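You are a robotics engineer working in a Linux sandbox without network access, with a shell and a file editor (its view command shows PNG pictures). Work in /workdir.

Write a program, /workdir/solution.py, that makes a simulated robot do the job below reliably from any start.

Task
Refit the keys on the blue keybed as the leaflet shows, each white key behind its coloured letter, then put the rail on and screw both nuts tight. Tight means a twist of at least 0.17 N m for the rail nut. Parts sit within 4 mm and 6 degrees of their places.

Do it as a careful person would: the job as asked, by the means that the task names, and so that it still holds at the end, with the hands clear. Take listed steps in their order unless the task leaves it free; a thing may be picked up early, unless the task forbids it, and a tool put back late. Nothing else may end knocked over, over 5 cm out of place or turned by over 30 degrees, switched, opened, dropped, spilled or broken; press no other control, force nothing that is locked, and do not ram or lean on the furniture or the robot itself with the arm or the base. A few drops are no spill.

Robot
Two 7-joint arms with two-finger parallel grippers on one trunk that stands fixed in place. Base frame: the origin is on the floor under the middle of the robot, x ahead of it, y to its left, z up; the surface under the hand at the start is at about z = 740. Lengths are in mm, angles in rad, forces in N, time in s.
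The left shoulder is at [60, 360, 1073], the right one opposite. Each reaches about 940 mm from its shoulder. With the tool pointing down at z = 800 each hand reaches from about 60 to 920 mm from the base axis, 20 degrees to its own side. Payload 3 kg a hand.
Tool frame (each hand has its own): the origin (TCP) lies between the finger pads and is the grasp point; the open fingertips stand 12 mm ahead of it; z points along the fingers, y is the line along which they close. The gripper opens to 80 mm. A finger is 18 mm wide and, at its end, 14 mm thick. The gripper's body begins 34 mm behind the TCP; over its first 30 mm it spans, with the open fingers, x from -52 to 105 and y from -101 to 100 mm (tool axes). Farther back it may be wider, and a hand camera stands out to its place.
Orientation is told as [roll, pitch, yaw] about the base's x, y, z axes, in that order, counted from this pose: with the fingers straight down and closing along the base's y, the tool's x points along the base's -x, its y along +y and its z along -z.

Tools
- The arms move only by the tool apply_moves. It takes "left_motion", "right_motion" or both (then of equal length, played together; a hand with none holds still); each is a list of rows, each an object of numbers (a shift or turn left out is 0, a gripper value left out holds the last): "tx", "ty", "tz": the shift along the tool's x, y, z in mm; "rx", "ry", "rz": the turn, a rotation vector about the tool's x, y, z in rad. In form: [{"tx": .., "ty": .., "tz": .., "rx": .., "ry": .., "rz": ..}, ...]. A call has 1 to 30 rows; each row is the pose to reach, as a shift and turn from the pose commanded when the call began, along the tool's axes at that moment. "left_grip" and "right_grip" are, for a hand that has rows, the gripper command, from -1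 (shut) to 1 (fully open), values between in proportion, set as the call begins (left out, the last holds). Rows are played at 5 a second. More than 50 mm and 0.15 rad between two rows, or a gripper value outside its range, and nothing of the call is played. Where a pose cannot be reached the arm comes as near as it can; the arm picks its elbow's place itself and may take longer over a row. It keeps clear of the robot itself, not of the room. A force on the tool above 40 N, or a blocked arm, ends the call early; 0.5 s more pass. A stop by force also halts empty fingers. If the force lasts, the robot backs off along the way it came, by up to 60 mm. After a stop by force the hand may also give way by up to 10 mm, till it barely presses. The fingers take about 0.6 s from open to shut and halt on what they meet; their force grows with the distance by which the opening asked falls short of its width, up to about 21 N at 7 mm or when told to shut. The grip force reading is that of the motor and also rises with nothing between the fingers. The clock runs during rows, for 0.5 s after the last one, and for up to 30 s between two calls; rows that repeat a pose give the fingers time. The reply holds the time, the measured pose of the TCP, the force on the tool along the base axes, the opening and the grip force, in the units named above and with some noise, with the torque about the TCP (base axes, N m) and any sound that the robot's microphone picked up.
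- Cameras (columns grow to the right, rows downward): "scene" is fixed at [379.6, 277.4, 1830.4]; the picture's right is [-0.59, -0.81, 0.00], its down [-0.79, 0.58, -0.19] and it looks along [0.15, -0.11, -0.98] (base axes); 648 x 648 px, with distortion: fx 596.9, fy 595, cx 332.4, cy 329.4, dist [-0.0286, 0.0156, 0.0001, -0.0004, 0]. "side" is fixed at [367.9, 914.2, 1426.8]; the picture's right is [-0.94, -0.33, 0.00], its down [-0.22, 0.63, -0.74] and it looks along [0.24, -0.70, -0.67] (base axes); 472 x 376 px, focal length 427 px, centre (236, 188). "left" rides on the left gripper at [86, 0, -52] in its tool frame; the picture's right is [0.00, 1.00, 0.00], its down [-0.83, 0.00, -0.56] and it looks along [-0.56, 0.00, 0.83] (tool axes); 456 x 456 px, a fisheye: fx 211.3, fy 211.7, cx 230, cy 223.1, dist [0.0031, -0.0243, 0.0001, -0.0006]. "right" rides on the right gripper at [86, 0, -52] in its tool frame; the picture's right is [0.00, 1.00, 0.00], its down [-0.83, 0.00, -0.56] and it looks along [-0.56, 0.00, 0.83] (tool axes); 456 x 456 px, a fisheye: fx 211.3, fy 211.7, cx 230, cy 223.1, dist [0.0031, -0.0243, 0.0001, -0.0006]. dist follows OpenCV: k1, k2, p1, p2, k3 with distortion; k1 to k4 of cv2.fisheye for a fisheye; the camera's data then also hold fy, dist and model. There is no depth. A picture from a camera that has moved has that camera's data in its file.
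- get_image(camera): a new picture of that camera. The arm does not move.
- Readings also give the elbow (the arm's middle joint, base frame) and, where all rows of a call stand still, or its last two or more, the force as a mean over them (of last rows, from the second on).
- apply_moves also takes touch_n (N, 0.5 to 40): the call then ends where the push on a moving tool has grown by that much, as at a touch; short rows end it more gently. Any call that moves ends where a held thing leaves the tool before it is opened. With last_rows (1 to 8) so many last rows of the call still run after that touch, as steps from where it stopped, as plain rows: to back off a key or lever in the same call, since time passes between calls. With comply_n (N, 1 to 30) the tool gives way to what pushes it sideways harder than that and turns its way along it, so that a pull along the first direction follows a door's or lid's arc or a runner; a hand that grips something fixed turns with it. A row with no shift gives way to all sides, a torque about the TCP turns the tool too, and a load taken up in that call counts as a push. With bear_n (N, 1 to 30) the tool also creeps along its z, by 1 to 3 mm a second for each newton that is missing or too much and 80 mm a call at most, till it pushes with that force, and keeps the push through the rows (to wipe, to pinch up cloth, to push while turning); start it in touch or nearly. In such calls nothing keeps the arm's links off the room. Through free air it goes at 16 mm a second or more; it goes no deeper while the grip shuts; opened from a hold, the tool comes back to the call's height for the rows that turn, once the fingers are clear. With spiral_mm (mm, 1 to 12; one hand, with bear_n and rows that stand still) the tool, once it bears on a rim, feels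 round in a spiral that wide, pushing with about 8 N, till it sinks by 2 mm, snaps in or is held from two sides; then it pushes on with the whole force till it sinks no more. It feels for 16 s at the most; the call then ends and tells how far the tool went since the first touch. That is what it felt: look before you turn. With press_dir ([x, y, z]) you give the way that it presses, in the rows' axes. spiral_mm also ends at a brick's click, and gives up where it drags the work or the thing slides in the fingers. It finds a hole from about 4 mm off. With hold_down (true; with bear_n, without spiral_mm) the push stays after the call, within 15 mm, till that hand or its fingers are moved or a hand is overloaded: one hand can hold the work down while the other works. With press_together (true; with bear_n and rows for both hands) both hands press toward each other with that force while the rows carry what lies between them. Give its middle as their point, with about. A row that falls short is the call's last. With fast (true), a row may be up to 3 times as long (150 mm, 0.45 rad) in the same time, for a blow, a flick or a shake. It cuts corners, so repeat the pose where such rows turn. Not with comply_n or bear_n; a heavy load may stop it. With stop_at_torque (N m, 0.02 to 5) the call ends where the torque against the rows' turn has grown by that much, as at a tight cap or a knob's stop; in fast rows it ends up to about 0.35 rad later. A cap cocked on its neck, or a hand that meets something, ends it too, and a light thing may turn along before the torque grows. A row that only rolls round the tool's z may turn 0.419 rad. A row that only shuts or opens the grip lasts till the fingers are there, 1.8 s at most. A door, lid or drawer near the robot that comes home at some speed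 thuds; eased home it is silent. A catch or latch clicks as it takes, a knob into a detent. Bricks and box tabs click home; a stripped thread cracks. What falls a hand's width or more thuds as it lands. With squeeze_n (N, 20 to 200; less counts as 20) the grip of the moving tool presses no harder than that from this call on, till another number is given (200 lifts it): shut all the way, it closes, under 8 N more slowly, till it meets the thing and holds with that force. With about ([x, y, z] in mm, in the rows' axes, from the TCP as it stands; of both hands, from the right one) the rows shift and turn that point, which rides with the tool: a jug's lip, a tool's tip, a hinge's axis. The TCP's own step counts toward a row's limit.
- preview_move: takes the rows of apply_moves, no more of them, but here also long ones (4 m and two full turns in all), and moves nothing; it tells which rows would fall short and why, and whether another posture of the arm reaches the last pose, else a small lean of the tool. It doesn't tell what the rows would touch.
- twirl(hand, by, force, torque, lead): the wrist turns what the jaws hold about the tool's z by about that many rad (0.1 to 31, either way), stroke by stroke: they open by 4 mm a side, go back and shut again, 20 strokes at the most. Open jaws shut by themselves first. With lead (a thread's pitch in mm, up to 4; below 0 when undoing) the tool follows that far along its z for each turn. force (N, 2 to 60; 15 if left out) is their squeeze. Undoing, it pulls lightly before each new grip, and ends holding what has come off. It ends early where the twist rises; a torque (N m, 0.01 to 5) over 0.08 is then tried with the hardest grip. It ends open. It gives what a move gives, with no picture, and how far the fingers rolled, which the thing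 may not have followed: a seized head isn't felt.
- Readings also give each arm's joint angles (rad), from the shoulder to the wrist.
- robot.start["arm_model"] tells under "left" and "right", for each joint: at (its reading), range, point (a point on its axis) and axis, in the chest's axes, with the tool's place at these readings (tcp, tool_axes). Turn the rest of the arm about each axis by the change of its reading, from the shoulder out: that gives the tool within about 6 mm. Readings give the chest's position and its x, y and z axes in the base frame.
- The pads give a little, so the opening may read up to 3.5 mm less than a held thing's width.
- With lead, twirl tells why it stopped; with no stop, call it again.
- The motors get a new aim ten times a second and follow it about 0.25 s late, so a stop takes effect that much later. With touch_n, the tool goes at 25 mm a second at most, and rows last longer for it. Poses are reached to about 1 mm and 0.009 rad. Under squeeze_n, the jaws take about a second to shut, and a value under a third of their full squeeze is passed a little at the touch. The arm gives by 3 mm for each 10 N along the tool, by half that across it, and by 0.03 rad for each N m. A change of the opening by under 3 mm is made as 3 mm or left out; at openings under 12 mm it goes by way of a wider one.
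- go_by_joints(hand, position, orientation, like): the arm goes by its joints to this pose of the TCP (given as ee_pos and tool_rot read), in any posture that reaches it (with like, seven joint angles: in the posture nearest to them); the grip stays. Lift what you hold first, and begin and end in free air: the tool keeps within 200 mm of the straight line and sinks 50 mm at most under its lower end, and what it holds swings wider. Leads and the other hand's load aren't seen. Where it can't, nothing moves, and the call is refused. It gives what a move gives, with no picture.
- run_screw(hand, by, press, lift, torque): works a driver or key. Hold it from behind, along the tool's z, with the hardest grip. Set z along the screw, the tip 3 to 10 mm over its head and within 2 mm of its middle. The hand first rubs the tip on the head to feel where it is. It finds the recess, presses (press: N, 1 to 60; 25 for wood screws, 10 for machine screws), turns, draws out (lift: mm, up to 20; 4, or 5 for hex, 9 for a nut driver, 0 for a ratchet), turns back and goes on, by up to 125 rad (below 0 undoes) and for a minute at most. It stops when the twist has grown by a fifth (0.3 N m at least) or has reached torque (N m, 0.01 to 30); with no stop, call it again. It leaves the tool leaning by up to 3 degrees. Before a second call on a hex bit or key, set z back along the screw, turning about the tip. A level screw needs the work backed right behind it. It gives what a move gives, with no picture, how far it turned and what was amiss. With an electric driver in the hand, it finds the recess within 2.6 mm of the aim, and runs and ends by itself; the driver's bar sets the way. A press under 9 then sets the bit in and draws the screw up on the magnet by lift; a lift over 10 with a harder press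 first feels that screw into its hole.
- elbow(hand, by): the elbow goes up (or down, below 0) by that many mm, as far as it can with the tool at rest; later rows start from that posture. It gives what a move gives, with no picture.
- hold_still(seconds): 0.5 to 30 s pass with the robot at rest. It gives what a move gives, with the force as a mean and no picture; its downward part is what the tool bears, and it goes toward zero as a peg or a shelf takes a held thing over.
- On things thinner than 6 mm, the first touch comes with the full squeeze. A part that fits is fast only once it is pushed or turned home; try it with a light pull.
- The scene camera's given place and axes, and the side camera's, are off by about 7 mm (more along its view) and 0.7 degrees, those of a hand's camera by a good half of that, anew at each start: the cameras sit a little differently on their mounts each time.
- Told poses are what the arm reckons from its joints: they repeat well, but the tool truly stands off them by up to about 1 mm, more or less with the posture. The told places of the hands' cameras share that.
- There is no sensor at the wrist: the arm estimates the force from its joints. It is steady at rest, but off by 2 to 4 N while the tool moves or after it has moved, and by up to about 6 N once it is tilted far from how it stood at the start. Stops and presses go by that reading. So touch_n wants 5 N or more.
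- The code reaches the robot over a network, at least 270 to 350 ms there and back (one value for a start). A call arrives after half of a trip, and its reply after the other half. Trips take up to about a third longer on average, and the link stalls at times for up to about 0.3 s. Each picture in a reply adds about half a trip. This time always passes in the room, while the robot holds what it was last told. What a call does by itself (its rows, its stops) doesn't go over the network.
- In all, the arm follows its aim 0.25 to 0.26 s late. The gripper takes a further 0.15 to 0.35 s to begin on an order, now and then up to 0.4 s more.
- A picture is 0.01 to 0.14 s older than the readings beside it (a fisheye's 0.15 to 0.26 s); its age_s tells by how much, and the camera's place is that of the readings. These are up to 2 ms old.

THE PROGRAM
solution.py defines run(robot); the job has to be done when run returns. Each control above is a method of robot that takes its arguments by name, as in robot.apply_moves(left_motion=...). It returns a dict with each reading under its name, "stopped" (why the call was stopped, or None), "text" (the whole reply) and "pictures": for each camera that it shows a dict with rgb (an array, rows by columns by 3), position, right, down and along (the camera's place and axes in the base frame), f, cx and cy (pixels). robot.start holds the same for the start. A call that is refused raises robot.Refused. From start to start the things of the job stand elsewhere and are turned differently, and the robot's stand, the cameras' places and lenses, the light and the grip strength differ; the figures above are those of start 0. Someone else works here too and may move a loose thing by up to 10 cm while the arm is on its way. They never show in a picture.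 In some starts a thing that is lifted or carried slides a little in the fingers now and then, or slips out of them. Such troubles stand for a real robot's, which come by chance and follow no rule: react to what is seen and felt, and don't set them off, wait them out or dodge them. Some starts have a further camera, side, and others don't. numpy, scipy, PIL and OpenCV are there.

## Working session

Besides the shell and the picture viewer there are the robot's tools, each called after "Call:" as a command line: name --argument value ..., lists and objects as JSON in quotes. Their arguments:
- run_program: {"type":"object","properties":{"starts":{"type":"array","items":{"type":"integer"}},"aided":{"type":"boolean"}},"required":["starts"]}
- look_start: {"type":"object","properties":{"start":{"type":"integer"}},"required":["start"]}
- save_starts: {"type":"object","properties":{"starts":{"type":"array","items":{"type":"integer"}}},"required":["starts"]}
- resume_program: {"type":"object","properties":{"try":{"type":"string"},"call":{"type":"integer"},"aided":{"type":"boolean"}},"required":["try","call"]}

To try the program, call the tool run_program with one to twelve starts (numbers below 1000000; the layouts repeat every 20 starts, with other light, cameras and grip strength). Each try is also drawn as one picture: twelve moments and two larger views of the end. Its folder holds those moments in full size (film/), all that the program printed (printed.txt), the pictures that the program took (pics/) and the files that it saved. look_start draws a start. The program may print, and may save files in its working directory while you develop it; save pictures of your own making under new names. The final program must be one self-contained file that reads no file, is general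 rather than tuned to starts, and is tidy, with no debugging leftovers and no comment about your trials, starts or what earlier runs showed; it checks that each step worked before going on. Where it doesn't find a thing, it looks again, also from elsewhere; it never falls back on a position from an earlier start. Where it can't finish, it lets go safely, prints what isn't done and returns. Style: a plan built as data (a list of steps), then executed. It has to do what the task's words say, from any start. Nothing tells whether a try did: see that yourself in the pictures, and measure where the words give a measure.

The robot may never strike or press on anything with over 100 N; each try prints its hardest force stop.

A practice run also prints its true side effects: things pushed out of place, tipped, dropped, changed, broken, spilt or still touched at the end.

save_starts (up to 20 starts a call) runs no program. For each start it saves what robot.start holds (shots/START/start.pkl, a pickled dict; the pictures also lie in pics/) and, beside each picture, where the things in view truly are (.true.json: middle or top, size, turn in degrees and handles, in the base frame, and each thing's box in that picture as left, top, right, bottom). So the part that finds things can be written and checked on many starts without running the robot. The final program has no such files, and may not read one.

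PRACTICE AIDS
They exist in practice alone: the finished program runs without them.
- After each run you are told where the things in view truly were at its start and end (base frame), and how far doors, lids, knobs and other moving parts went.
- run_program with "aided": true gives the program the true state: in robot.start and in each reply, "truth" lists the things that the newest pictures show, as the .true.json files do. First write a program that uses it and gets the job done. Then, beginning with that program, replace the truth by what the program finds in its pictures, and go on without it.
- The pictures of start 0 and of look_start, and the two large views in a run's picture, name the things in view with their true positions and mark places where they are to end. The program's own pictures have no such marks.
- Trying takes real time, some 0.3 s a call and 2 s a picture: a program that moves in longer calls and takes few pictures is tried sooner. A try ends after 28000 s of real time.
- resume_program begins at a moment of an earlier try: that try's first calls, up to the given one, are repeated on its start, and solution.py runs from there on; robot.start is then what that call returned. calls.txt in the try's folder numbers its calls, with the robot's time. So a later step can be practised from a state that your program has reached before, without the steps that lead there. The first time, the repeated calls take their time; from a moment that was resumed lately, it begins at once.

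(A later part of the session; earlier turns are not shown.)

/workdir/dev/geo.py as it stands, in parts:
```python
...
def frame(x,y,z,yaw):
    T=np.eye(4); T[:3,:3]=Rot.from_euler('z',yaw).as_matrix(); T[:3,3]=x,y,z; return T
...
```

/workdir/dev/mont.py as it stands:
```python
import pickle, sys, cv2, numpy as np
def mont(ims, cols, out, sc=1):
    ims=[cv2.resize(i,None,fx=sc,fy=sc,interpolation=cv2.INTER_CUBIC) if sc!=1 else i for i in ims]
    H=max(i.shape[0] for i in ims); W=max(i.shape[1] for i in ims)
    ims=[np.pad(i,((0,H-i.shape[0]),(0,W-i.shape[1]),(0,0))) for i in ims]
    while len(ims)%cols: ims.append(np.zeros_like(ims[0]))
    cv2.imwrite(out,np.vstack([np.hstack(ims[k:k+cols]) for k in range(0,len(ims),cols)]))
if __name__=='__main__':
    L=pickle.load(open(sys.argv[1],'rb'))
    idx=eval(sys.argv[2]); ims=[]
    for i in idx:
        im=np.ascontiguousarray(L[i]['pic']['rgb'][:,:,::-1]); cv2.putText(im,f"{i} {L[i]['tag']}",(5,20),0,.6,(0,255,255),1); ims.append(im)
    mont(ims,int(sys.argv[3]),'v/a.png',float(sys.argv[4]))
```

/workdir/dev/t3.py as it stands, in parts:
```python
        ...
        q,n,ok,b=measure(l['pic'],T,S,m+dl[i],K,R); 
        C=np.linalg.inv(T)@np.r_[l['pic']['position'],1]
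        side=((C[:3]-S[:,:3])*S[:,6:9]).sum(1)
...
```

View /workdir/v/a.png

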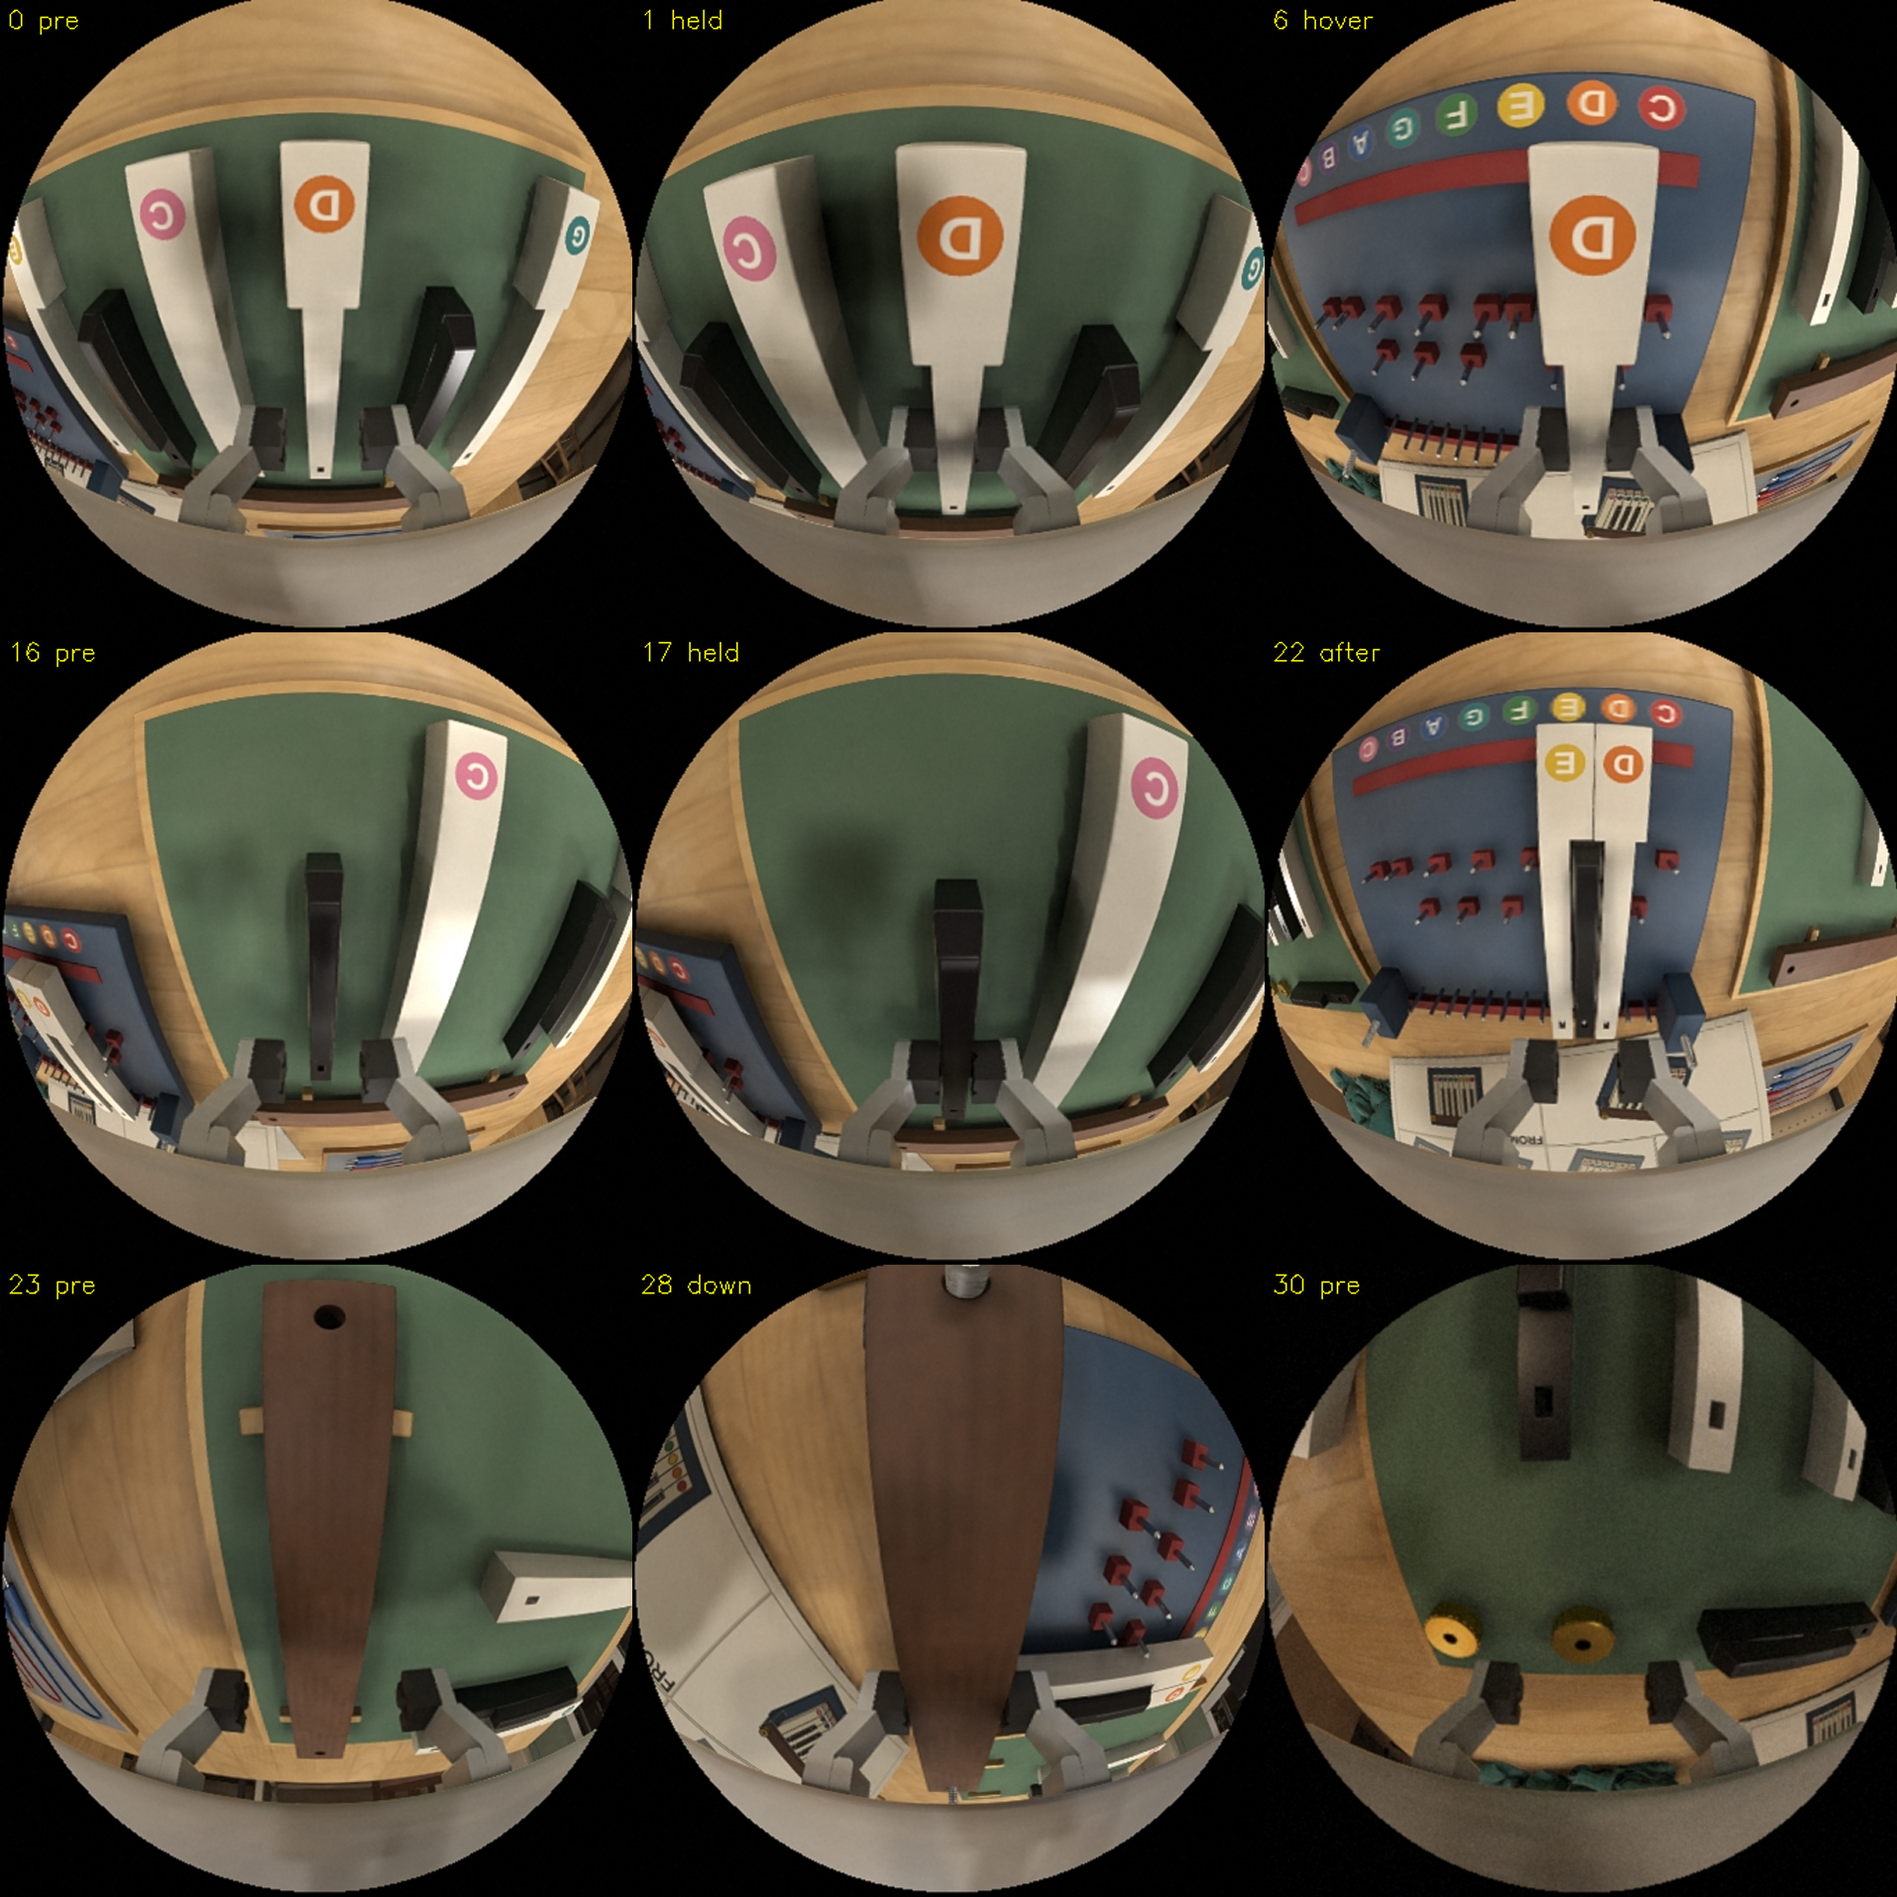

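```bash
mkdir -p /workdir/src; cd /workdir; cat > src/a_head.py <<'E'
"""Refit an octave of keys on the keybed, put the rail on and screw both nuts tight.

Every part is a small model of convex bodies. It is found in the pictures by its colours, and its
pose is then fitted to the edges that the hand cameras see. Lengths are in mm, angles in rad.
"""
import itertools
from collections import namedtuple

import cv2
import numpy as np
from scipy import ndimage
from scipy.spatial import ConvexHull
from scipy.spatial.transform import Rotation


# ---------------------------------------------------------------- poses

def pose(x=0.0, y=0.0, z=0.0, rx=0.0, ry=0.0, rz=0.0):
    """A 4 x 4 pose from a shift and a rotation vector."""
    matrix = np.eye(4)
    matrix[:3, :3] = cv2.Rodrigues(np.array([rx, ry, rz], float))[0]
    matrix[:3, 3] = x, y, z
    return matrix


def offset(start, end):
    """Shift and rotation vector that lead from one pose to another, along the axes of the first."""
    step = np.linalg.inv(start) @ end
    return np.r_[step[:3, 3], Rotation.from_matrix(step[:3, :3]).as_rotvec()]


def carry(matrix, points):
    return np.asarray(points, float) @ matrix[:3, :3].T + matrix[:3, 3]


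def heading(matrix):
    """The turn of a pose about the vertical, read from its y axis."""
    return np.arctan2(-matrix[0, 1], matrix[1, 1])


def unit(vectors):
    return vectors / (np.linalg.norm(vectors, axis=-1, keepdims=True) + 1e-12)


def grid(*axes):
    return np.array(list(itertools.product(*axes)), float)


E
cat > src/b_shapes.py <<'E'
# ---------------------------------------------------------------- the parts' shapes

# Paint: log(red / green), log(green / blue), how far each may be off, least and most brightness.
PAINTS = {
    'white': (0.04, 0.13, 0.10, 0.16, 110, 999), 'black': (0.04, 0.08, 0.16, 0.20, 0, 90),
    'bed': (-0.20, -0.22, 0.17, 0.19, 18, 190), 'felt': (0.95, 0.10, 0.50, 0.25, 15, 150),
    'rail': (0.34, 0.26, 0.16, 0.17, 25, 160), 'brass': (0.32, 1.15, 0.20, 0.55, 20, 999),
    'mat': (-0.27, 0.40, 0.17, 0.20, 15, 180), 'wood': (0.26, 0.52, 0.12, 0.20, 50, 999),
    'red': (1.05, 0.10, 0.45, 0.25, 30, 999), 'orange': (0.62, 0.85, 0.25, 0.40, 50, 999),
    'yellow': (0.20, 1.10, 0.17, 0.50, 60, 999), 'green': (-0.62, 0.75, 0.32, 0.35, 30, 999),
    'teal': (-0.85, 0.08, 0.45, 0.22, 35, 999), 'blue': (-0.52, -0.52, 0.30, 0.25, 30, 999),
    'purple': (0.42, -0.62, 0.25, 0.30, 30, 999), 'pink': (0.50, -0.18, 0.22, 0.17, 70, 999),
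}


class Body:
    """A convex body of one paint. Cameras find it by the rim of its top face or by its outline."""

    def __init__(self, corners, paint=None, seen_by=None):
        self.corners, self.paint, self.seen_by = np.array(corners, float), paint, seen_by
        hull = ConvexHull(self.corners)
        self.planes = np.unique(hull.equations.round(5), axis=0)
        self.flat = np.ptp(self.corners[:, 2]) < 0.5
        rows = []
        for face, (triangle, neighbours) in enumerate(zip(hull.simplices, hull.neighbors)):
            for opposite, other in enumerate(neighbours):
                normals = hull.equations[[face, other], :3]
                start, end = self.corners[np.delete(triangle, opposite)]
                length = np.linalg.norm(end - start)
                if other > face and normals[0] @ normals[1] < 0.9999 and length > 1:
                    count = int(np.ceil(np.sqrt(length) / 1.3))
                    rows += [[start + (end - start) * (i + 0.5) / count, (end - start) / length, *normals]
                             for i in range(count)]
        self.edges = np.array(rows)  # point, direction and the normals of the two faces

    def distance(self, points):
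        return (points @ self.planes[:, :3].T + self.planes[:, 3]).max(axis=-1)

    def hides(self, eye, points):
        """Which lines of sight from the eye to the points pass through the body."""
        near = self.planes[:, :3] @ eye + self.planes[:, 3] + 0.3
        far = points @ self.planes[:, :3].T + self.planes[:, 3] + 0.3
        cut = near / (near - far + 1e-9)
        enter = np.where(near > 0, np.where(far < 0, cut, 2), 0).max(axis=1)
        leave = np.where((near <= 0) & (far > 0), cut, 1).min(axis=1)
        return enter < leave


def block(x, y, z, paint=None, seen_by=None):
    return Body(grid(x, y, z), paint, seen_by)


def disc(x, y, radius, z, paint=None, seen_by=None, sides=16):
    turns = np.arange(sides) * 2 * np.pi / sides
    return Body([(x + radius * np.cos(t), y + radius * np.sin(t), h) for t in turns for h in z], paint, seen_by)


def around(middle, size):
    return middle - size / 2, middle + size / 2


class Shape:
    """Bodies in a frame whose origin lies in the middle of the part's underside."""

    def __init__(self, kind, bodies):
        self.kind, self.bodies = kind, bodies
        self.solid = [body for body in bodies if not body.flat]
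        self.corners = np.vstack([body.corners for body in bodies])
        self.skin = np.vstack([np.vstack([body.corners, body.edges[:, 0]]) for body in self.solid])
        edges, owners = [], []
        for body in bodies:
            if body.seen_by:
                beyond = body.edges[:, 0] + 0.1 * (body.edges[:, 2] + body.edges[:, 3])
                joined = np.zeros(len(beyond), bool)
                for other in self.solid:
                    if other is not body and other.paint == body.paint:
                        joined |= other.distance(beyond) < 0.15
                edges += list(body.edges[~joined])
                owners += [body] * int((~joined).sum())
        self.edges = np.array(edges)
        self.paints = np.array([body.paint for body in owners])
        self.by_top = np.array([body.seen_by == 'top' for body in owners])
        self.on_flat = np.array([body.flat for body in owners])


PIN_X = [-86.95 + 14.1 * i for i in range(5)] + [-16.79 + 13.43 * i for i in range(7)] + [82.25]
WHITE_NOTES = {'C': (0, 'red'), 'D': (2, 'orange'), 'E': (4, 'yellow'), 'F': (5, 'green'),
               'G': (7, 'teal'), 'A': (9, 'blue'), 'B': (11, 'purple'), 'high C': (12, 'pink')}
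BLACK_NOTES = {'C sharp': 1, 'D sharp': 3, 'F sharp': 6, 'G sharp': 8, 'A sharp': 10}
LETTER_X = {note: (i - 3.5) * 23.5 for i, note in enumerate(WHITE_NOTES)}
STUD_X, STUD_Y, STUD_TOP, POST_TOP, KEY_REST = 108.0, 82.0, 83.0, 59.0, 27.0


def bed_shape():
    bodies = [block((-119.5, 119.5), (-107.5, 107.5), (6, 18.7), 'bed', 'top'),
              block((-97, 97), (-80.1, -68.2), (19.6, 19.8), 'felt', 'top'),
              block((-97, 97), (87, 96.6), (18.7, 27), 'felt')]
    bodies += [disc(LETTER_X[note], -96.2, 8.2, (18.7, 18.8), paint, 'top', 12)
               for note, (_, paint) in WHITE_NOTES.items()]
    for i, x in enumerate(PIN_X):
        y = 9.8 if i in BLACK_NOTES.values() else -18.2
        bodies.append(block(around(x, 11), around(y, 9), (18.7, KEY_REST), 'felt', 'outline'))
    for x in (-STUD_X, STUD_X):
        bodies += [block(around(x, 20), around(STUD_Y, 36), (18.7, POST_TOP), 'bed', 'top'),
                   disc(x, STUD_Y, 3, (POST_TOP, STUD_TOP), sides=6)]
    return Shape('bed', bodies)


def white_shape(note):
    pin, paint = WHITE_NOTES[note]
    tail = PIN_X[pin] - LETTER_X[note]
    width = 22.5 if pin == 12 else 13.1 if pin < 5 else 12.4
    return Shape('white', [block(around(tail, width), (-40, 90), (0, 20), 'white', 'top'),
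                           block(around(0, 22.5), (-90, -40), (0, 20), 'white', 'top'),
                           disc(0, -73, 8.1, (20, 20.1), paint, 'top'),
                           block(around(tail, 4), around(75, 7), (20, 20.1), 'black', 'top')])


def black_shape():
    front = np.vstack([grid((-6, 6), (-64, 28), (0, 20)), grid((-4.7, 4.7), (-57, 24), (30.5,))])
    return Shape('black', [Body(front, 'black', 'outline'), block((-6, 6), (28, 64), (0, 20), 'black', 'outline')])


def rail_shape():
    return Shape('rail', [block((-16, 16), (-120, 120), (0, 12), 'rail', 'outline')]
                 + [disc(0, y, 3.8, (12, 12.1), 'black', 'top', 12) for y in (-STUD_X, STUD_X)])


def nut_shape():
    return Shape('nut', [disc(0, 0, 12.1, (0, 14), 'brass', 'outline', 24),
                         disc(0, 0, 3.2, (14, 14.1), 'black', 'top', 10)])


def finger_shape(opening):
    """Both fingers in the tool's frame."""
    bodies = []
    for side in (-1, 1):
        inner = opening / 2
        bodies += [block((-9, 9), side * (inner + np.array([0, 14])), (-10, 12)),
                   Body(np.vstack([grid((-10, 10), side * (inner + np.array([0, 15])), (-10,)),
                                   grid((-11, 11), side * (inner + np.array([4, 30])), (-26, -36))]))]
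    return Shape('fingers', bodies)


class Thing:
    """A shape at a pose in the base frame. Parts that sit on the bed ride with it."""

    def __init__(self, shape, place):
        self.shape, self.place, self.riders, self.match = shape, place, [], 0.0

    def members(self):
        """Its own shape and those of its riders, each with its pose in the base frame."""
        return [(self.shape, self.place)] + [(shape, self.place @ seat) for shape, seat in self.riders]

    def distance(self, points):
        return np.min([body.distance(carry(np.linalg.inv(place), points))
                       for shape, place in self.members() for body in shape.solid], axis=0)


E
cat > src/c_vision.py <<'E'
# ---------------------------------------------------------------- seeing

Marks = namedtuple('Marks', 'points pixels normals scale paints by_top')


def sample(image, pixels):
    pixels = pixels.astype(np.float32)
    return cv2.remap(image, pixels[..., 0], pixels[..., 1], cv2.INTER_LINEAR)


def likeness(rgb, paint):
    """How well colours agree with a paint, from 0 to 1."""
    red_green, green_blue, give_a, give_b, dark, bright = PAINTS[paint]
    logs = np.log(rgb + 6)
    off = ((logs[..., 0] - logs[..., 1] - red_green) / give_a) ** 2 \
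        + ((logs[..., 1] - logs[..., 2] - green_blue) / give_b) ** 2
    level = rgb.mean(axis=-1) + 1
    return 1 / ((1 + off ** 3) * (1 + (dark / level) ** 6) * (1 + (level / bright) ** 6))


class Camera:
    """What is known of the way that a camera sits on its mount."""

    def __init__(self):
        self.error = np.zeros(6)
        self.doubt = np.r_[[3.0] * 3, [0.007] * 3]


class View:
    def __init__(self, picture, camera, tool=None, opening=0.0):
        self.camera, self.tool, self.jitter, self.maps = camera, tool, np.zeros(6), {}
        self.rgb = picture['rgb'].astype(np.float32)
        self.told = np.eye(4)
        left, _, right = np.linalg.svd(np.array([picture['right'], picture['down'], picture['along']], float).T)
        self.told[:3, :3], self.told[:3, 3] = left @ right, picture['position']
        self.focal = np.array([picture['f'], picture.get('fy', picture['f'])])
        self.centre = np.array([picture['cx'], picture['cy']])
        self.dist = np.array(picture.get('dist', np.zeros(5)), float)
        self.fisheye = picture.get('model') == 'fisheye'
        self.fingers = [] if tool is None else [(finger_shape(opening), tool)]

    @property
    def place(self):
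        return self.told @ pose(*(self.camera.error + self.jitter))

    def lens(self, rays):
        radius = np.hypot(rays[..., 0], rays[..., 1]) + 1e-9
        k = self.dist
        if self.fisheye:
            bent = np.arctan2(radius, rays[..., 2])
            bent = bent * np.polyval([k[3], k[2], k[1], k[0], 1], bent ** 2)
        else:
            bent = np.minimum(radius / np.maximum(rays[..., 2], 1), 1.5)
            bent = bent * np.polyval([k[4], k[1], k[0], 1], bent ** 2)
        return self.centre + self.focal * rays[..., :2] * (bent / radius)[..., None]

    def project(self, points):
        return self.lens(carry(np.linalg.inv(self.place), points))

    def slopes(self, points):
        """How far each point moves in the picture for each mm along the base axes (n x 2 x 3)."""
        return (self.project(points[:, None] + 0.05 * np.eye(3)) - self.project(points)[:, None]).swapaxes(1, 2) / 0.05

    def shows(self, points, things=()):
        """Which points lie in the picture and are hidden neither by the hand nor by the things."""
        pixels, eye = self.project(points), self.place[:3, 3]
        size = np.array(self.rgb.shape[1::-1])
        shown = ((pixels > 4) & (pixels < size - 5)).all(axis=1)
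        if self.tool is not None:
            rays = (points - eye) @ self.tool[:3, :3]
            shown &= np.linalg.norm(pixels - size / 2, axis=1) < size[0] / 2 - 7
            shown &= np.arctan2(-rays[:, 0], rays[:, 2]) < 1.34
        for shape, place in self.fingers + [member for thing in things for member in thing.members()]:
            inward = np.linalg.inv(place)
            for body in shape.solid:
                shown[shown] = ~body.hides(carry(inward, eye), carry(inward, points[shown]))
        return shown

    def paint_map(self, paint):
        if paint not in self.maps:
            self.maps[paint] = likeness(cv2.GaussianBlur(self.rgb, (0, 0), 0.8), paint).astype(np.float32)
        return self.maps[paint]

    def marks(self, thing, others):
        """The points on a thing's edges that this picture should show, with their outward normals."""
        parts, eye = [], self.place[:3, 3]
        for shape, place in thing.members():
            edges = shape.edges @ place[:3, :3].T
            edges[:, 0] += place[:3, 3]
            facing = np.einsum('nfk,nk->nf', edges[:, 2:], unit(eye - edges[:, 0]))
            upward = np.where(shape.on_flat[:, None], shape.edges[:, 2:, 2], edges[:, 2:, 2]) > 0.72
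            inner = np.where(shape.by_top[:, None], upward, facing > 0)
            use = (inner.sum(axis=1) == 1) & ((facing * inner).sum(axis=1) > 0.12 * shape.by_top)
            outward = np.einsum('nfk,nf->nk', edges[:, 2:], np.where(shape.by_top[:, None], ~inner, True) * 1.0)
            parts.append((edges[use, 0], edges[use, 1], outward[use], shape.paints[use], shape.by_top[use]))
        points, along, outward, paints, by_top = map(np.concatenate, zip(*parts))
        shown = self.shows(points, [thing] + [other for other in others if other is not thing])
        points, slopes = points[shown], self.slopes(points[shown])
        along, outward = (np.einsum('nij,nj->ni', slopes, way[shown]) for way in (along, outward))
        normals = unit(along[:, ::-1] * [1, -1])
        normals *= np.sign((normals * outward).sum(axis=1))[:, None]
        scale = np.maximum(1, 0.6 * self.focal[0] / np.linalg.norm(points - eye, axis=1))
        return Marks(points, self.project(points), normals, scale, paints[shown], by_top[shown])

    def find_edges(self, marks, reach):
        """For each mark the pixel of the nearest fitting edge along its normal, and how sure that is."""
        steps = np.arange(-reach - 3, reach + 3.1, 0.5)
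        across = marks.normals * marks.scale[:, None]
        line = marks.pixels[:, None] + across[:, None] * steps[:, None]
        colours = np.mean([sample(self.rgb, line + k * across[:, None, ::-1] * [1, -1]) for k in (-1, 0, 1)], axis=0)
        slope = np.linalg.norm(ndimage.gaussian_filter1d(colours, 1.2, axis=1, order=1), axis=2)
        colours = ndimage.uniform_filter1d(colours, 3, axis=1)
        agree = np.zeros(colours.shape[:2])
        for paint in set(marks.paints):
            agree[marks.paints == paint] = likeness(colours[marks.paints == paint], paint)
        inside, outside, middle = np.s_[:, 1:-9], np.s_[:, 9:-1], np.s_[:, 5:-5]
        level = colours.mean(axis=2) + 10
        darker = np.clip(4 * (1 - level[:, 7:-3] / level[inside]), 0, 1) * marks.by_top[:, None]
        worth = np.maximum(agree[inside] - agree[outside], agree[inside] * darker)
        before, peak, after = slope[:, 4:-6], slope[middle], slope[:, 6:-4]
        worth *= (peak >= before) & (peak > after)
        worth *= peak / (peak + 1.0)
        rows = np.arange(len(worth))
        best = rows, (worth / (1 + (steps[5:-5] / reach) ** 2)).argmax(axis=1)
        bend = np.minimum(before[best] - 2 * peak[best] + after[best], -1e-6)
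        found = steps[5:-5][best[1]] + np.clip(0.25 * (before[best] - after[best]) / bend, -0.25, 0.25)
        return marks.pixels + across * found[:, None], np.clip((worth[best] - 0.1) / 0.3, 0, 1)


def levers(slopes, points, place):
    """How the pixels follow a shift and turn along the axes of a pose, from their slopes in the base frame."""
    arms = (points - place[:3, 3]).reshape(slopes.shape[:1] + (1,) * (slopes.ndim - 2) + (3,))
    return np.concatenate([slopes @ place[:3, :3], np.cross(arms, slopes) @ place[:3, :3]], axis=-1)


def snap(thing, views, others, doubt):
    """Coarse fit: try many poses within the doubt, and keep the one that has the paint inside the edges."""
    random = np.random.default_rng(0)
    for shrink, gap in ((1.0, 3.5), (0.5, 2.5), (0.25, 2.0)):
        tries = random.normal(size=(700, 6)) * doubt * shrink * random.uniform(0.3, 1, (700, 1))
        tries[0] = 0
        score = np.zeros(len(tries))
        for view in views:
            marks = view.marks(thing, others)
            moves = levers(view.slopes(marks.points), marks.points, thing.place)
            for paint in set(marks.paints):
                pick = np.flatnonzero(marks.paints == paint)
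                pick = pick[::1 + len(pick) // 80]
                pixels = marks.pixels[pick] + (moves[pick] @ tries.T).transpose(2, 0, 1)
                across = marks.normals[pick] * marks.scale[pick, None] * gap
                image = view.paint_map(paint)
                score += (sample(image, pixels - across) - sample(image, pixels + across)).sum(axis=1)
        thing.place = thing.place @ pose(*tries[score.argmax()])


def fit(things, views, others, doubts, jitter=False, calibrate=False, reaches=(4, 2.5, 1.5)):
    """Fine fit: move the things, within their doubts, till their edges lie on those in the pictures.

    With jitter each picture may be a little off its told place; with calibrate the cameras' mounts
    are fitted too. Each thing's match becomes the share of its edges that were found in place.
    """
    cameras = list({view.camera: None for view in views})
    unknowns = things + views + cameras
    columns = {unknown: slice(6 * i, 6 * i + 6) for i, unknown in enumerate(unknowns)}
    sigma = np.concatenate(list(doubts) + [np.r_[[0.3] * 3, [0.001] * 3] * jitter] * len(views)
                           + [camera.doubt * calibrate for camera in cameras])
    first = [thing.place for thing in things] + [view.jitter for view in views] + [c.error for c in cameras]
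    change = np.zeros(len(sigma))
    for reach in reaches:
        seen = [(thing, view, view.marks(thing, things + others)) for thing in things for view in views]
        seen = [(thing, view, marks, carry(np.linalg.inv(thing.place), marks.points), *view.find_edges(marks, reach))
                for thing, view, marks in seen if len(marks.points)]
        for _ in range(3):
            normal, gradient = np.eye(len(sigma)), change.copy()
            hits = {thing: [] for thing in things}
            for thing, view, marks, own, found, sure in seen:
                points = carry(thing.place, own)
                across = marks.normals / marks.scale[:, None]
                miss = ((view.project(points) - found) * across).sum(axis=1)
                slopes = np.einsum('ni,nij->nj', across, view.slopes(points))
                by_camera = -levers(slopes, points, view.place)
                where = np.r_[columns[thing], columns[view], columns[view.camera]]
                rows = np.hstack([levers(slopes, points, thing.place), by_camera, by_camera]) * sigma[where]
                weight = sure / (1 + (miss / (0.5 * reach)) ** 2) ** 2 / 0.6 ** 2
                normal[np.ix_(where, where)] += rows.T @ (rows * weight[:, None])
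                gradient[where] += rows.T @ (weight * miss)
                hits[thing] += list(sure * (np.abs(miss) < 1.0))
            change -= np.linalg.solve(normal, gradient)
            for unknown, start in zip(unknowns, first):
                step = (change * sigma)[columns[unknown]]
                if unknown in things:
                    unknown.place = start @ pose(*step)
                elif unknown in views:
                    unknown.jitter = start + step
                else:
                    unknown.error = start + step
    for thing in things:
        thing.match = sum(hits[thing]) / (len(hits[thing]) + 5)


E
cat > build.py <<'E'
import sys, glob, re
final = 'final' in sys.argv
src = ''.join(open(f).read() for f in sorted(glob.glob('/workdir/src/*.py')))
if final:
    src = ''.join(l for l in src.splitlines(True) if not l.rstrip().endswith('#D'))
    src = re.sub(r'\n{4,}', '\n\n\n', src)
open('/workdir/dev/sol.py', 'w').write(src)
if 'lib' not in sys.argv: open('/workdir/solution.py', 'w').write(src.rstrip() + '\n')
print(len(src.splitlines()), 'lines')
E
python3 build.py lib
cat > dev/h.py <<'E'
import sys, pickle, time, json, glob
sys.path.insert(0,'/workdir/dev')
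from sol import *
from mont import mont
np.set_printoptions(precision=3,suppress=True,linewidth=170)
R0=np.diag([-1.,1,-1,1])
def toolpose(r,h):
    T=np.eye(4); T[:3,:3]=Rotation.from_euler('xyz',r[h+'_tool_rot']).as_matrix(); T[:3,3]=r[h+'_ee_pos']; return T@R0
def load(run):
    L=pickle.load(open(f'/workdir/runs/{run}/log.pkl','rb')); cams={c:Camera() for c in ('left','right','scene')}
    V=[View(l['pic'],cams[l['cam']],*((toolpose(l['read'],l['cam']),l['read'][l['cam']+'_width']) if l['cam']!='scene' else ())) for l in L]
    return L,V,cams
SH={p:white_shape(n) for n,(_,p) in WHITE_NOTES.items()}; SH.update(black=black_shape(),bed=bed_shape(),rail=rail_shape(),nut=nut_shape())
def truth_things(tr):
    out={}
    for t in tr:
        n=t['name']; k='bed' if 'keybed' in n else 'rail' if n=='key rail' else 'nut' if 'nut' in n else n.split()[0]
        if k not in SH: continue
        th=Thing(SH[k],pose(*t['centre'][:2],t['foot_top_z'][0],0,0,np.radians(t['yaw']+(90 if k=='rail' else 0)))); th.name=k
        out[(k,tuple(t['centre']))]=th
    return list(out.values())
def draw(v,things,others=(),sc=2,reach=1.5,gain=1):
    im=cv2.resize(np.clip(255*(v.rgb[:,:,::-1]/255)**(1/gain),0,255).astype(np.uint8),None,fx=sc,fy=sc,interpolation=cv2.INTER_CUBIC)
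    for t in things:
        m=v.marks(t,list(things)+list(others))
        if not len(m.points): continue
        f,s=v.find_edges(m,reach)
        for p,q,w,k in zip(m.pixels,f,s,m.scale):
            ok=w>.5 and np.linalg.norm(p-q)<k
            cv2.circle(im,tuple(np.round(((p+.5)*sc-.5)*4).astype(int)),5,(0,255,0) if ok else (0,255,255) if w>.5 else (0,0,255),-1,cv2.LINE_AA,2)
    return im
E
cat > dev/t10.py <<'E'
from h import *
L,V,cams=load(sys.argv[1]); V=V[:12]
T=truth_things([t for l in L for t in l['truth']])
t0=time.time()
for t in T:
    p=t.place.copy(); snap(t,V,T,np.r_[3,3,0,0,0,.02]); 
print('snap',time.time()-t0)
T0=truth_things([t for l in L for t in l['truth']])
fit(T,V,[],[np.r_[5,5,1,.005,.005,.05]]*len(T),True,True,(5,4,2.5,1.5))
print('fit',time.time()-t0)
for t,u in zip(T,T0): print(t.name,offset(u.place,t.place),round(t.match,2))
for c in cams: print(c,cams[c].error)
mont([draw(V[i],T) for i in eval(sys.argv[2])],2,'/workdir/v/a.png')
E
cd dev; python3 t10.py 006_start1 "[1,3,9,10]"
```

```text
407 lines
snap 3.1598734855651855
fit 6.018094539642334
bed [ 0.899 -0.184 -0.44   0.002 -0.     0.005] 0.56
red [ 0.125 -0.698 -0.109  0.001 -0.001 -0.001] 0.62
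black [ 0.43  -1.458  0.583 -0.004  0.    -0.006] 0.41
orange [ 0.731 -1.088 -0.306  0.002  0.003 -0.009] 0.49
black [ 0.555  2.319  0.706 -0.001 -0.002 -0.001] 0.23
yellow [ 0.699 -1.141 -0.31   0.002  0.001 -0.008] 0.55
green [ 0.27  -0.767 -0.008  0.001 -0.002 -0.003] 0.43
black [ 0.075 -1.064 -0.264 -0.001 -0.    -0.01 ] 0.37
teal [ 0.57  -0.767 -0.442  0.003  0.003 -0.008] 0.38
black [ 0.609 -1.059 -0.644 -0.001 -0.001 -0.006] 0.36
blue [ 0.055 -0.685 -0.126  0.002 -0.004 -0.002] 0.46
black [-1.038 -1.549  0.271  0.001  0.     0.001] 0.35
purple [ 0.24  -0.766 -0.149  0.001 -0.003 -0.003] 0.47
pink [ 0.782 -0.791 -0.303  0.002  0.002 -0.008] 0.45
rail [ 7.796 -0.885 -0.074 -0.004  0.001 -0.008] 0.16
nut [ 1.087 -0.69   0.072 -0.001  0.001  0.03 ] 0.32
left [-2.55   3.32   0.11  -0.003 -0.005  0.002]
right [ 0.161  2.014 -6.845 -0.005  0.    -0.005]
scene [0. 0. 0. 0. 0. 0.]
```

View /workdir/v/a.png

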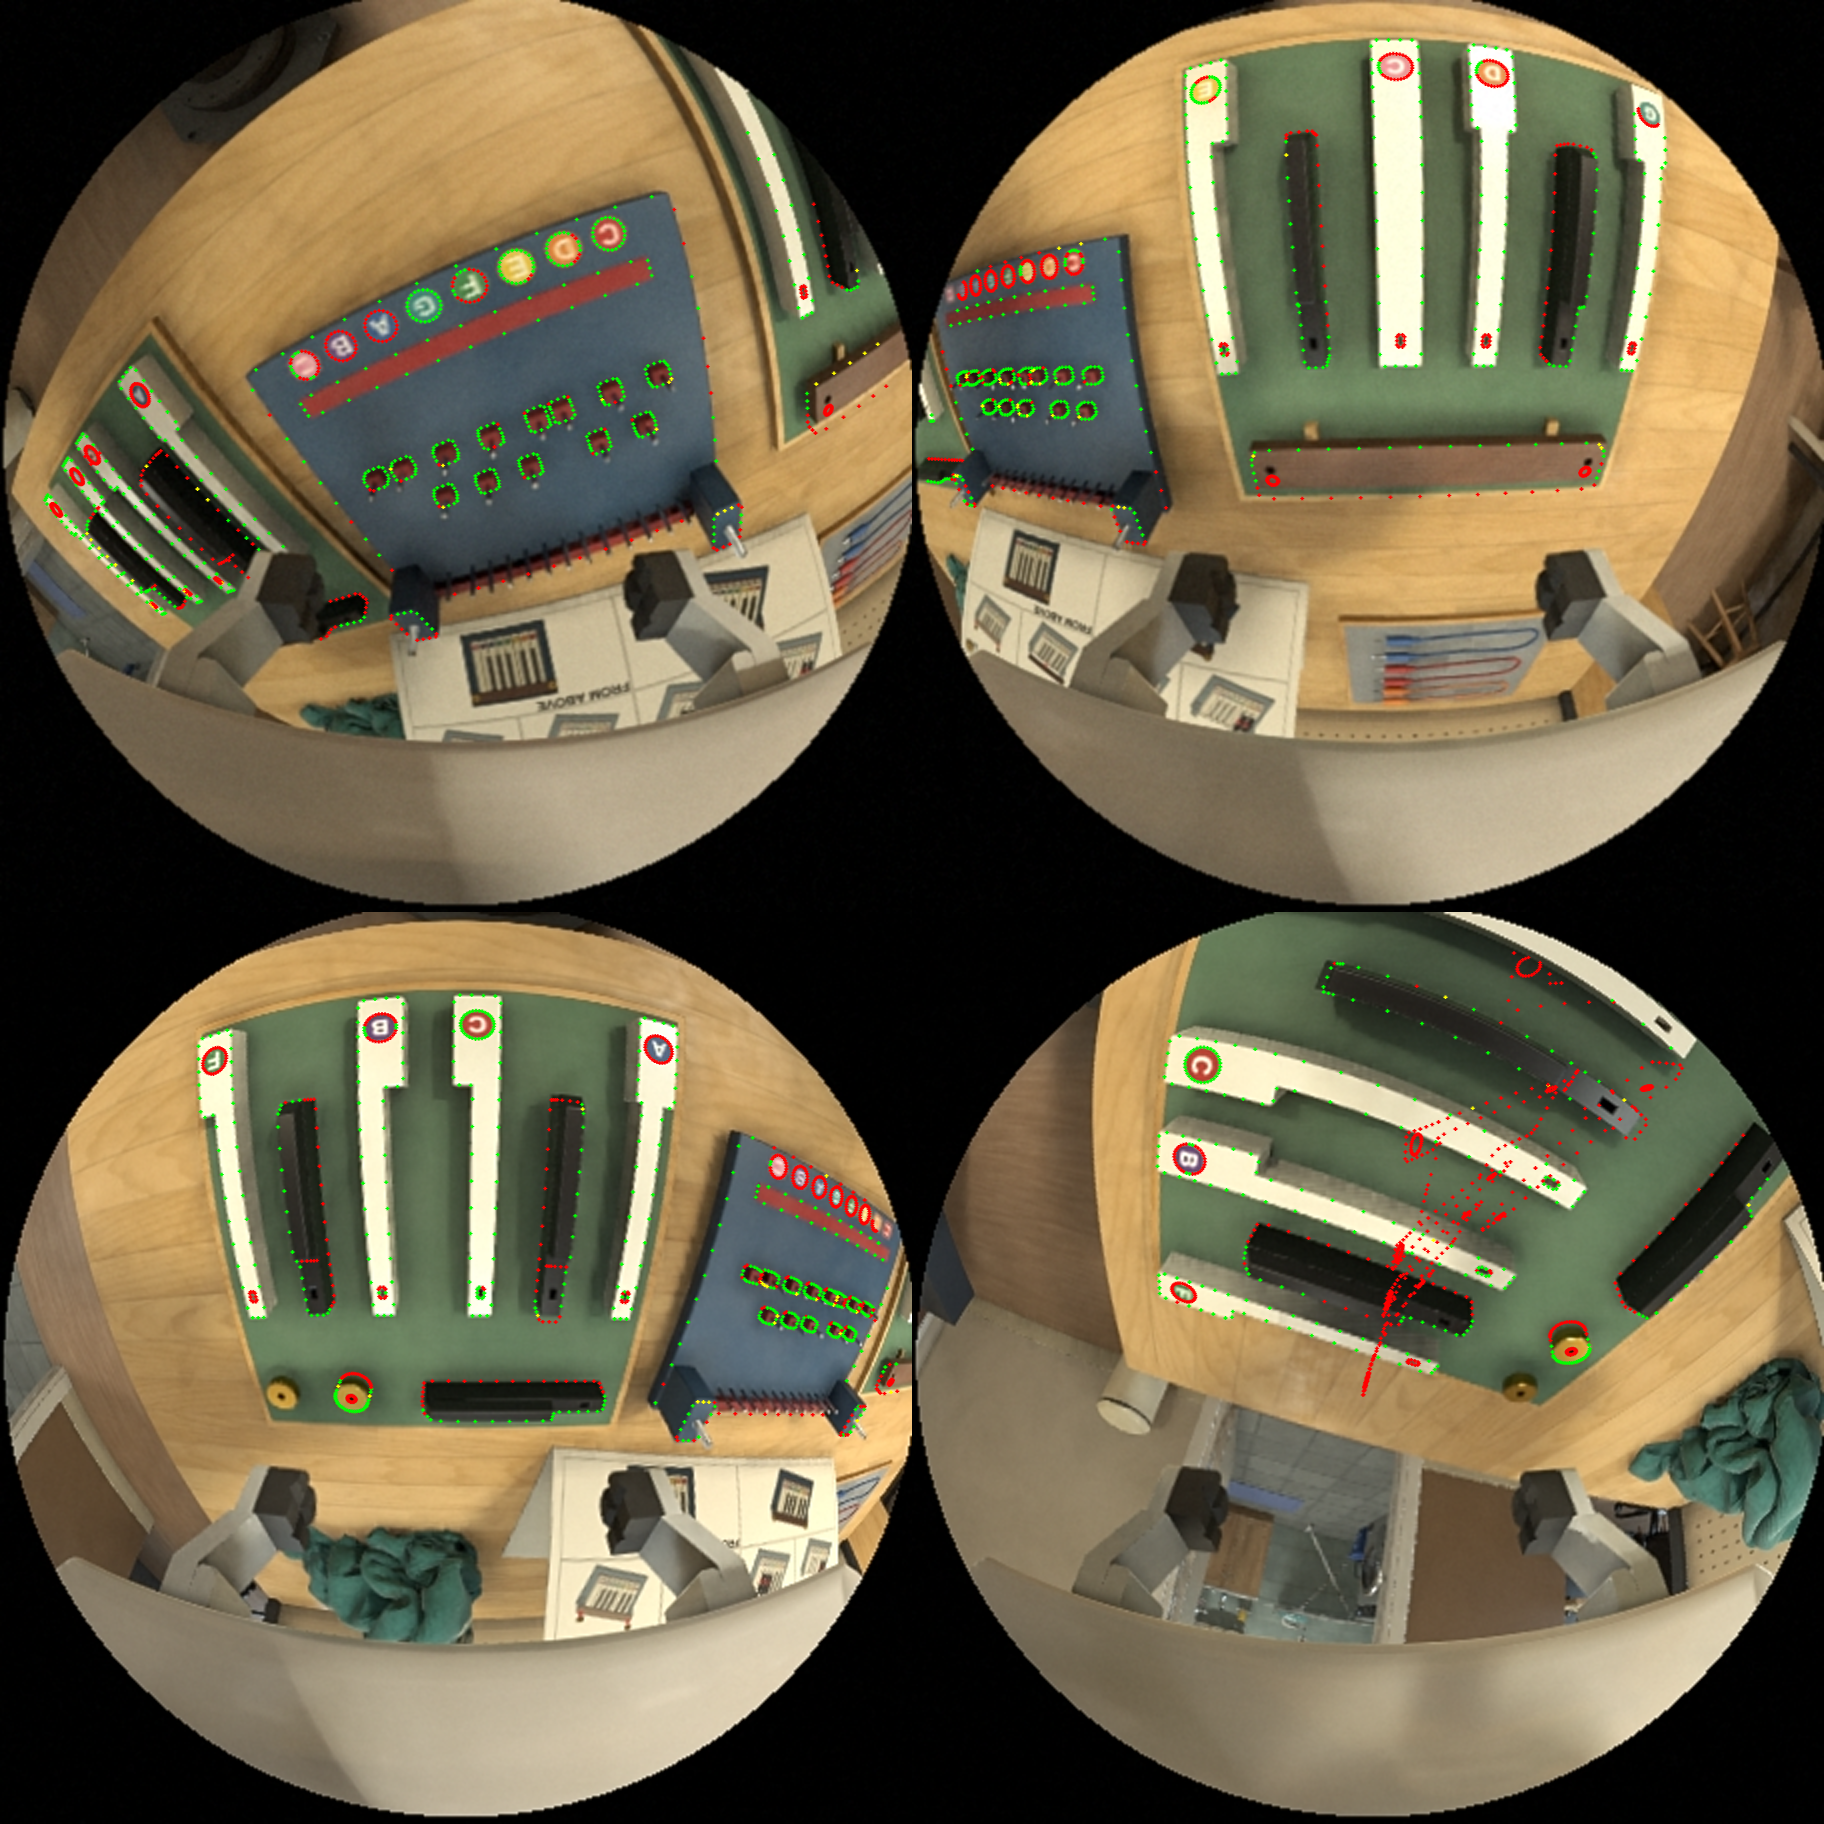

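```bash
cd /workdir; python3 - <<'E'
import re
s=open('src/c_vision.py').read()
s=s.replace("""            bent = np.arctan2(radius, rays[..., 2])
""","""            bent = np.minimum(np.arctan2(radius, rays[..., 2]), 1.4)
""")
open('src/c_vision.py','w').write(s)
E
python3 build.py lib; cat > dev/t11.py <<'E'
from h import *
import matplotlib; matplotlib.use('Agg')
import matplotlib.pyplot as plt
D={}
for st in (0,1,7,13,14,17):
    L,V,cams=load(f'006_start{st}'); V=V[:12]
    T=truth_things([t for l in L for t in l['truth']])
    big=[t for t in T if t.shape.kind in('white','bed')]
    fit(big,V,T,[np.r_[1,1,.3,.002,.002,.01]]*len(big),True,True,(6,4,2.5,1.5))
    rest=[t for t in T if t not in big]
    fit(rest,V,T,[np.r_[1,1,.2,.002,.002,.01]]*len(rest),reaches=(2.5,1.5))
    pickle.dump(([(t.name,t.place) for t in T],{c:cams[c].error for c in cams},[v.jitter for v in V]),open(f'fit{st}.pkl','wb'))
    print(st,[cams[c].error for c in ('left','right')])
    for v in V:
        for t in T:
            m=v.marks(t,T)
            if not len(m.points): continue
            near=np.linalg.norm(m.points-v.place[:3,3],axis=1)<270
            for p in set(m.paints):
                k=(m.paints==p)&near
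                if not k.any() or (p=='black' and t.name!='black'): continue
                im=cv2.blur(v.rgb,(2,2))
                D.setdefault((p,'in'),[]).append(sample(v.rgb,(m.pixels[k]-2*m.normals[k])[None])[0])
                D.setdefault((p,'out'),[]).append(sample(v.rgb,(m.pixels[k]+2*m.normals[k])[None])[0])
pickle.dump(D,open('col.pkl','wb'))
E
cd dev; python3 -c "import matplotlib; print(matplotlib.__version__)"; sed -i '/matplotlib/d' t11.py; python3 t11.py
cat > t12.py <<'E'
from h import *
D=pickle.load(open('col.pkl','rb'))
ims=[]
for p in PAINTS:
    if (p,'in') not in D: continue
    im=np.full((400,400,3),255,np.uint8); P=lambda a,b:(int((a+1.2)*150),int(400-(b+1)*140))
    for g in np.arange(-1,1.6,.5): cv2.line(im,P(g,-2),P(g,3),(200,200,200) if g else (0,0,0)); cv2.line(im,P(-2,g),P(3,g),(200,200,200) if g else (0,0,0))
    for side,c in (('out',(200,150,0)),('in',(0,0,220))):
        C=np.vstack(D[p,side]); C=C[np.random.permutation(len(C))[:2500]]; l=np.log(C+6)
        for a,b in zip(l[:,0]-l[:,1],l[:,1]-l[:,2]): cv2.circle(im,P(a,b),0,c,-1)
    print(p,np.percentile(l[:,0]-l[:,1],[5,50,95]),np.percentile(l[:,1]-l[:,2],[5,50,95]),np.percentile(C.mean(1),[2,10,50,90,98]).round())
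    q=PAINTS[p]; cv2.ellipse(im,P(*q[:2]),(int(q[2]*150),int(q[3]*140)),0,0,360,(0,160,0),1); cv2.putText(im,p,(5,20),0,.7,(0,0,0),2); ims.append(im)
mont(ims,4,'/workdir/v/a.png')
E
python3 t12.py
```

```text
407 lines
0 [array([-0.509, -3.708, -0.244,  0.001, -0.001, -0.006]), array([-0.725, -0.565,  3.021, -0.   ,  0.003,  0.001])]
1 [array([-2.478,  3.918,  0.076, -0.002, -0.006,  0.002]), array([ 0.066,  2.455, -6.865, -0.004,  0.001, -0.004])]
7 [array([ 3.239, -1.337, -3.249,  0.003,  0.002,  0.001]), array([ 1.823, -3.303, -6.6  , -0.001, -0.003, -0.004])]
13 [array([ 1.516,  3.176, -3.536, -0.003, -0.006, -0.007]), array([ 4.328,  0.86 ,  3.859, -0.   ,  0.001, -0.006])]
14 [array([-5.307, -3.377, -5.848,  0.002,  0.012, -0.01 ]), array([-2.51 ,  0.465,  3.116,  0.001,  0.001,  0.002])]
17 [array([-0.07 , -4.037, -4.471, -0.005, -0.004, -0.006]), array([ 1.201,  2.302, -4.164,  0.   ,  0.004, -0.004])]
white [-0.001  0.033  0.075] [0.018 0.127 0.186] [164. 192. 226. 249. 254.]
black [-0.191 -0.021  0.082] [0.05  0.208 0.471] [  8.  18.  42.  86. 123.]
bed [-0.204 -0.13   0.025] [-0.15  -0.081  0.079] [ 48.  63.  89. 107. 118.]
felt [0.391 0.651 0.82 ] [-0.066  0.037  0.134] [ 15.  26.  53.  90. 105.]
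rail [0.172 0.243 0.313] [0.223 0.353 0.51 ] [ 17.  22.  57. 107. 126.]
brass [-0.131  0.017  0.286] [0.272 0.624 0.888] [ 33.  46.  73. 140. 201.]
red [0.43  0.669 0.929] [0.091 0.17  0.291] [ 70.  82. 115. 146. 162.]
orange [0.241 0.378 0.485] [0.315 0.459 0.646] [100. 124. 156. 183. 197.]
yellow [0.042 0.132 0.184] [0.4   0.571 0.886] [125. 144. 185. 208. 220.]
green [-0.415 -0.213 -0.086] [0.218 0.349 0.521] [ 72.  86. 119. 160. 176.]
teal [-0.536 -0.325 -0.179] [0.046 0.091 0.155] [ 85. 106. 131. 162. 185.]
blue [-0.272 -0.164 -0.063] [-0.309 -0.196 -0.054] [ 65.  76. 112. 139. 161.]
purple [0.113 0.191 0.289] [-0.387 -0.195 -0.049] [ 75.  87. 118. 155. 176.]
pink [0.23  0.365 0.431] [-0.078 -0.02   0.046] [151. 161. 180. 206. 214.]Traceback (most recent call last):
  File "<string>", line 1, in <module>
    import matplotlib; print(matplotlib.__version__)
    ^^^^^^^^^^^^^^^^^
ModuleNotFoundError: No module named 'matplotlib'
```

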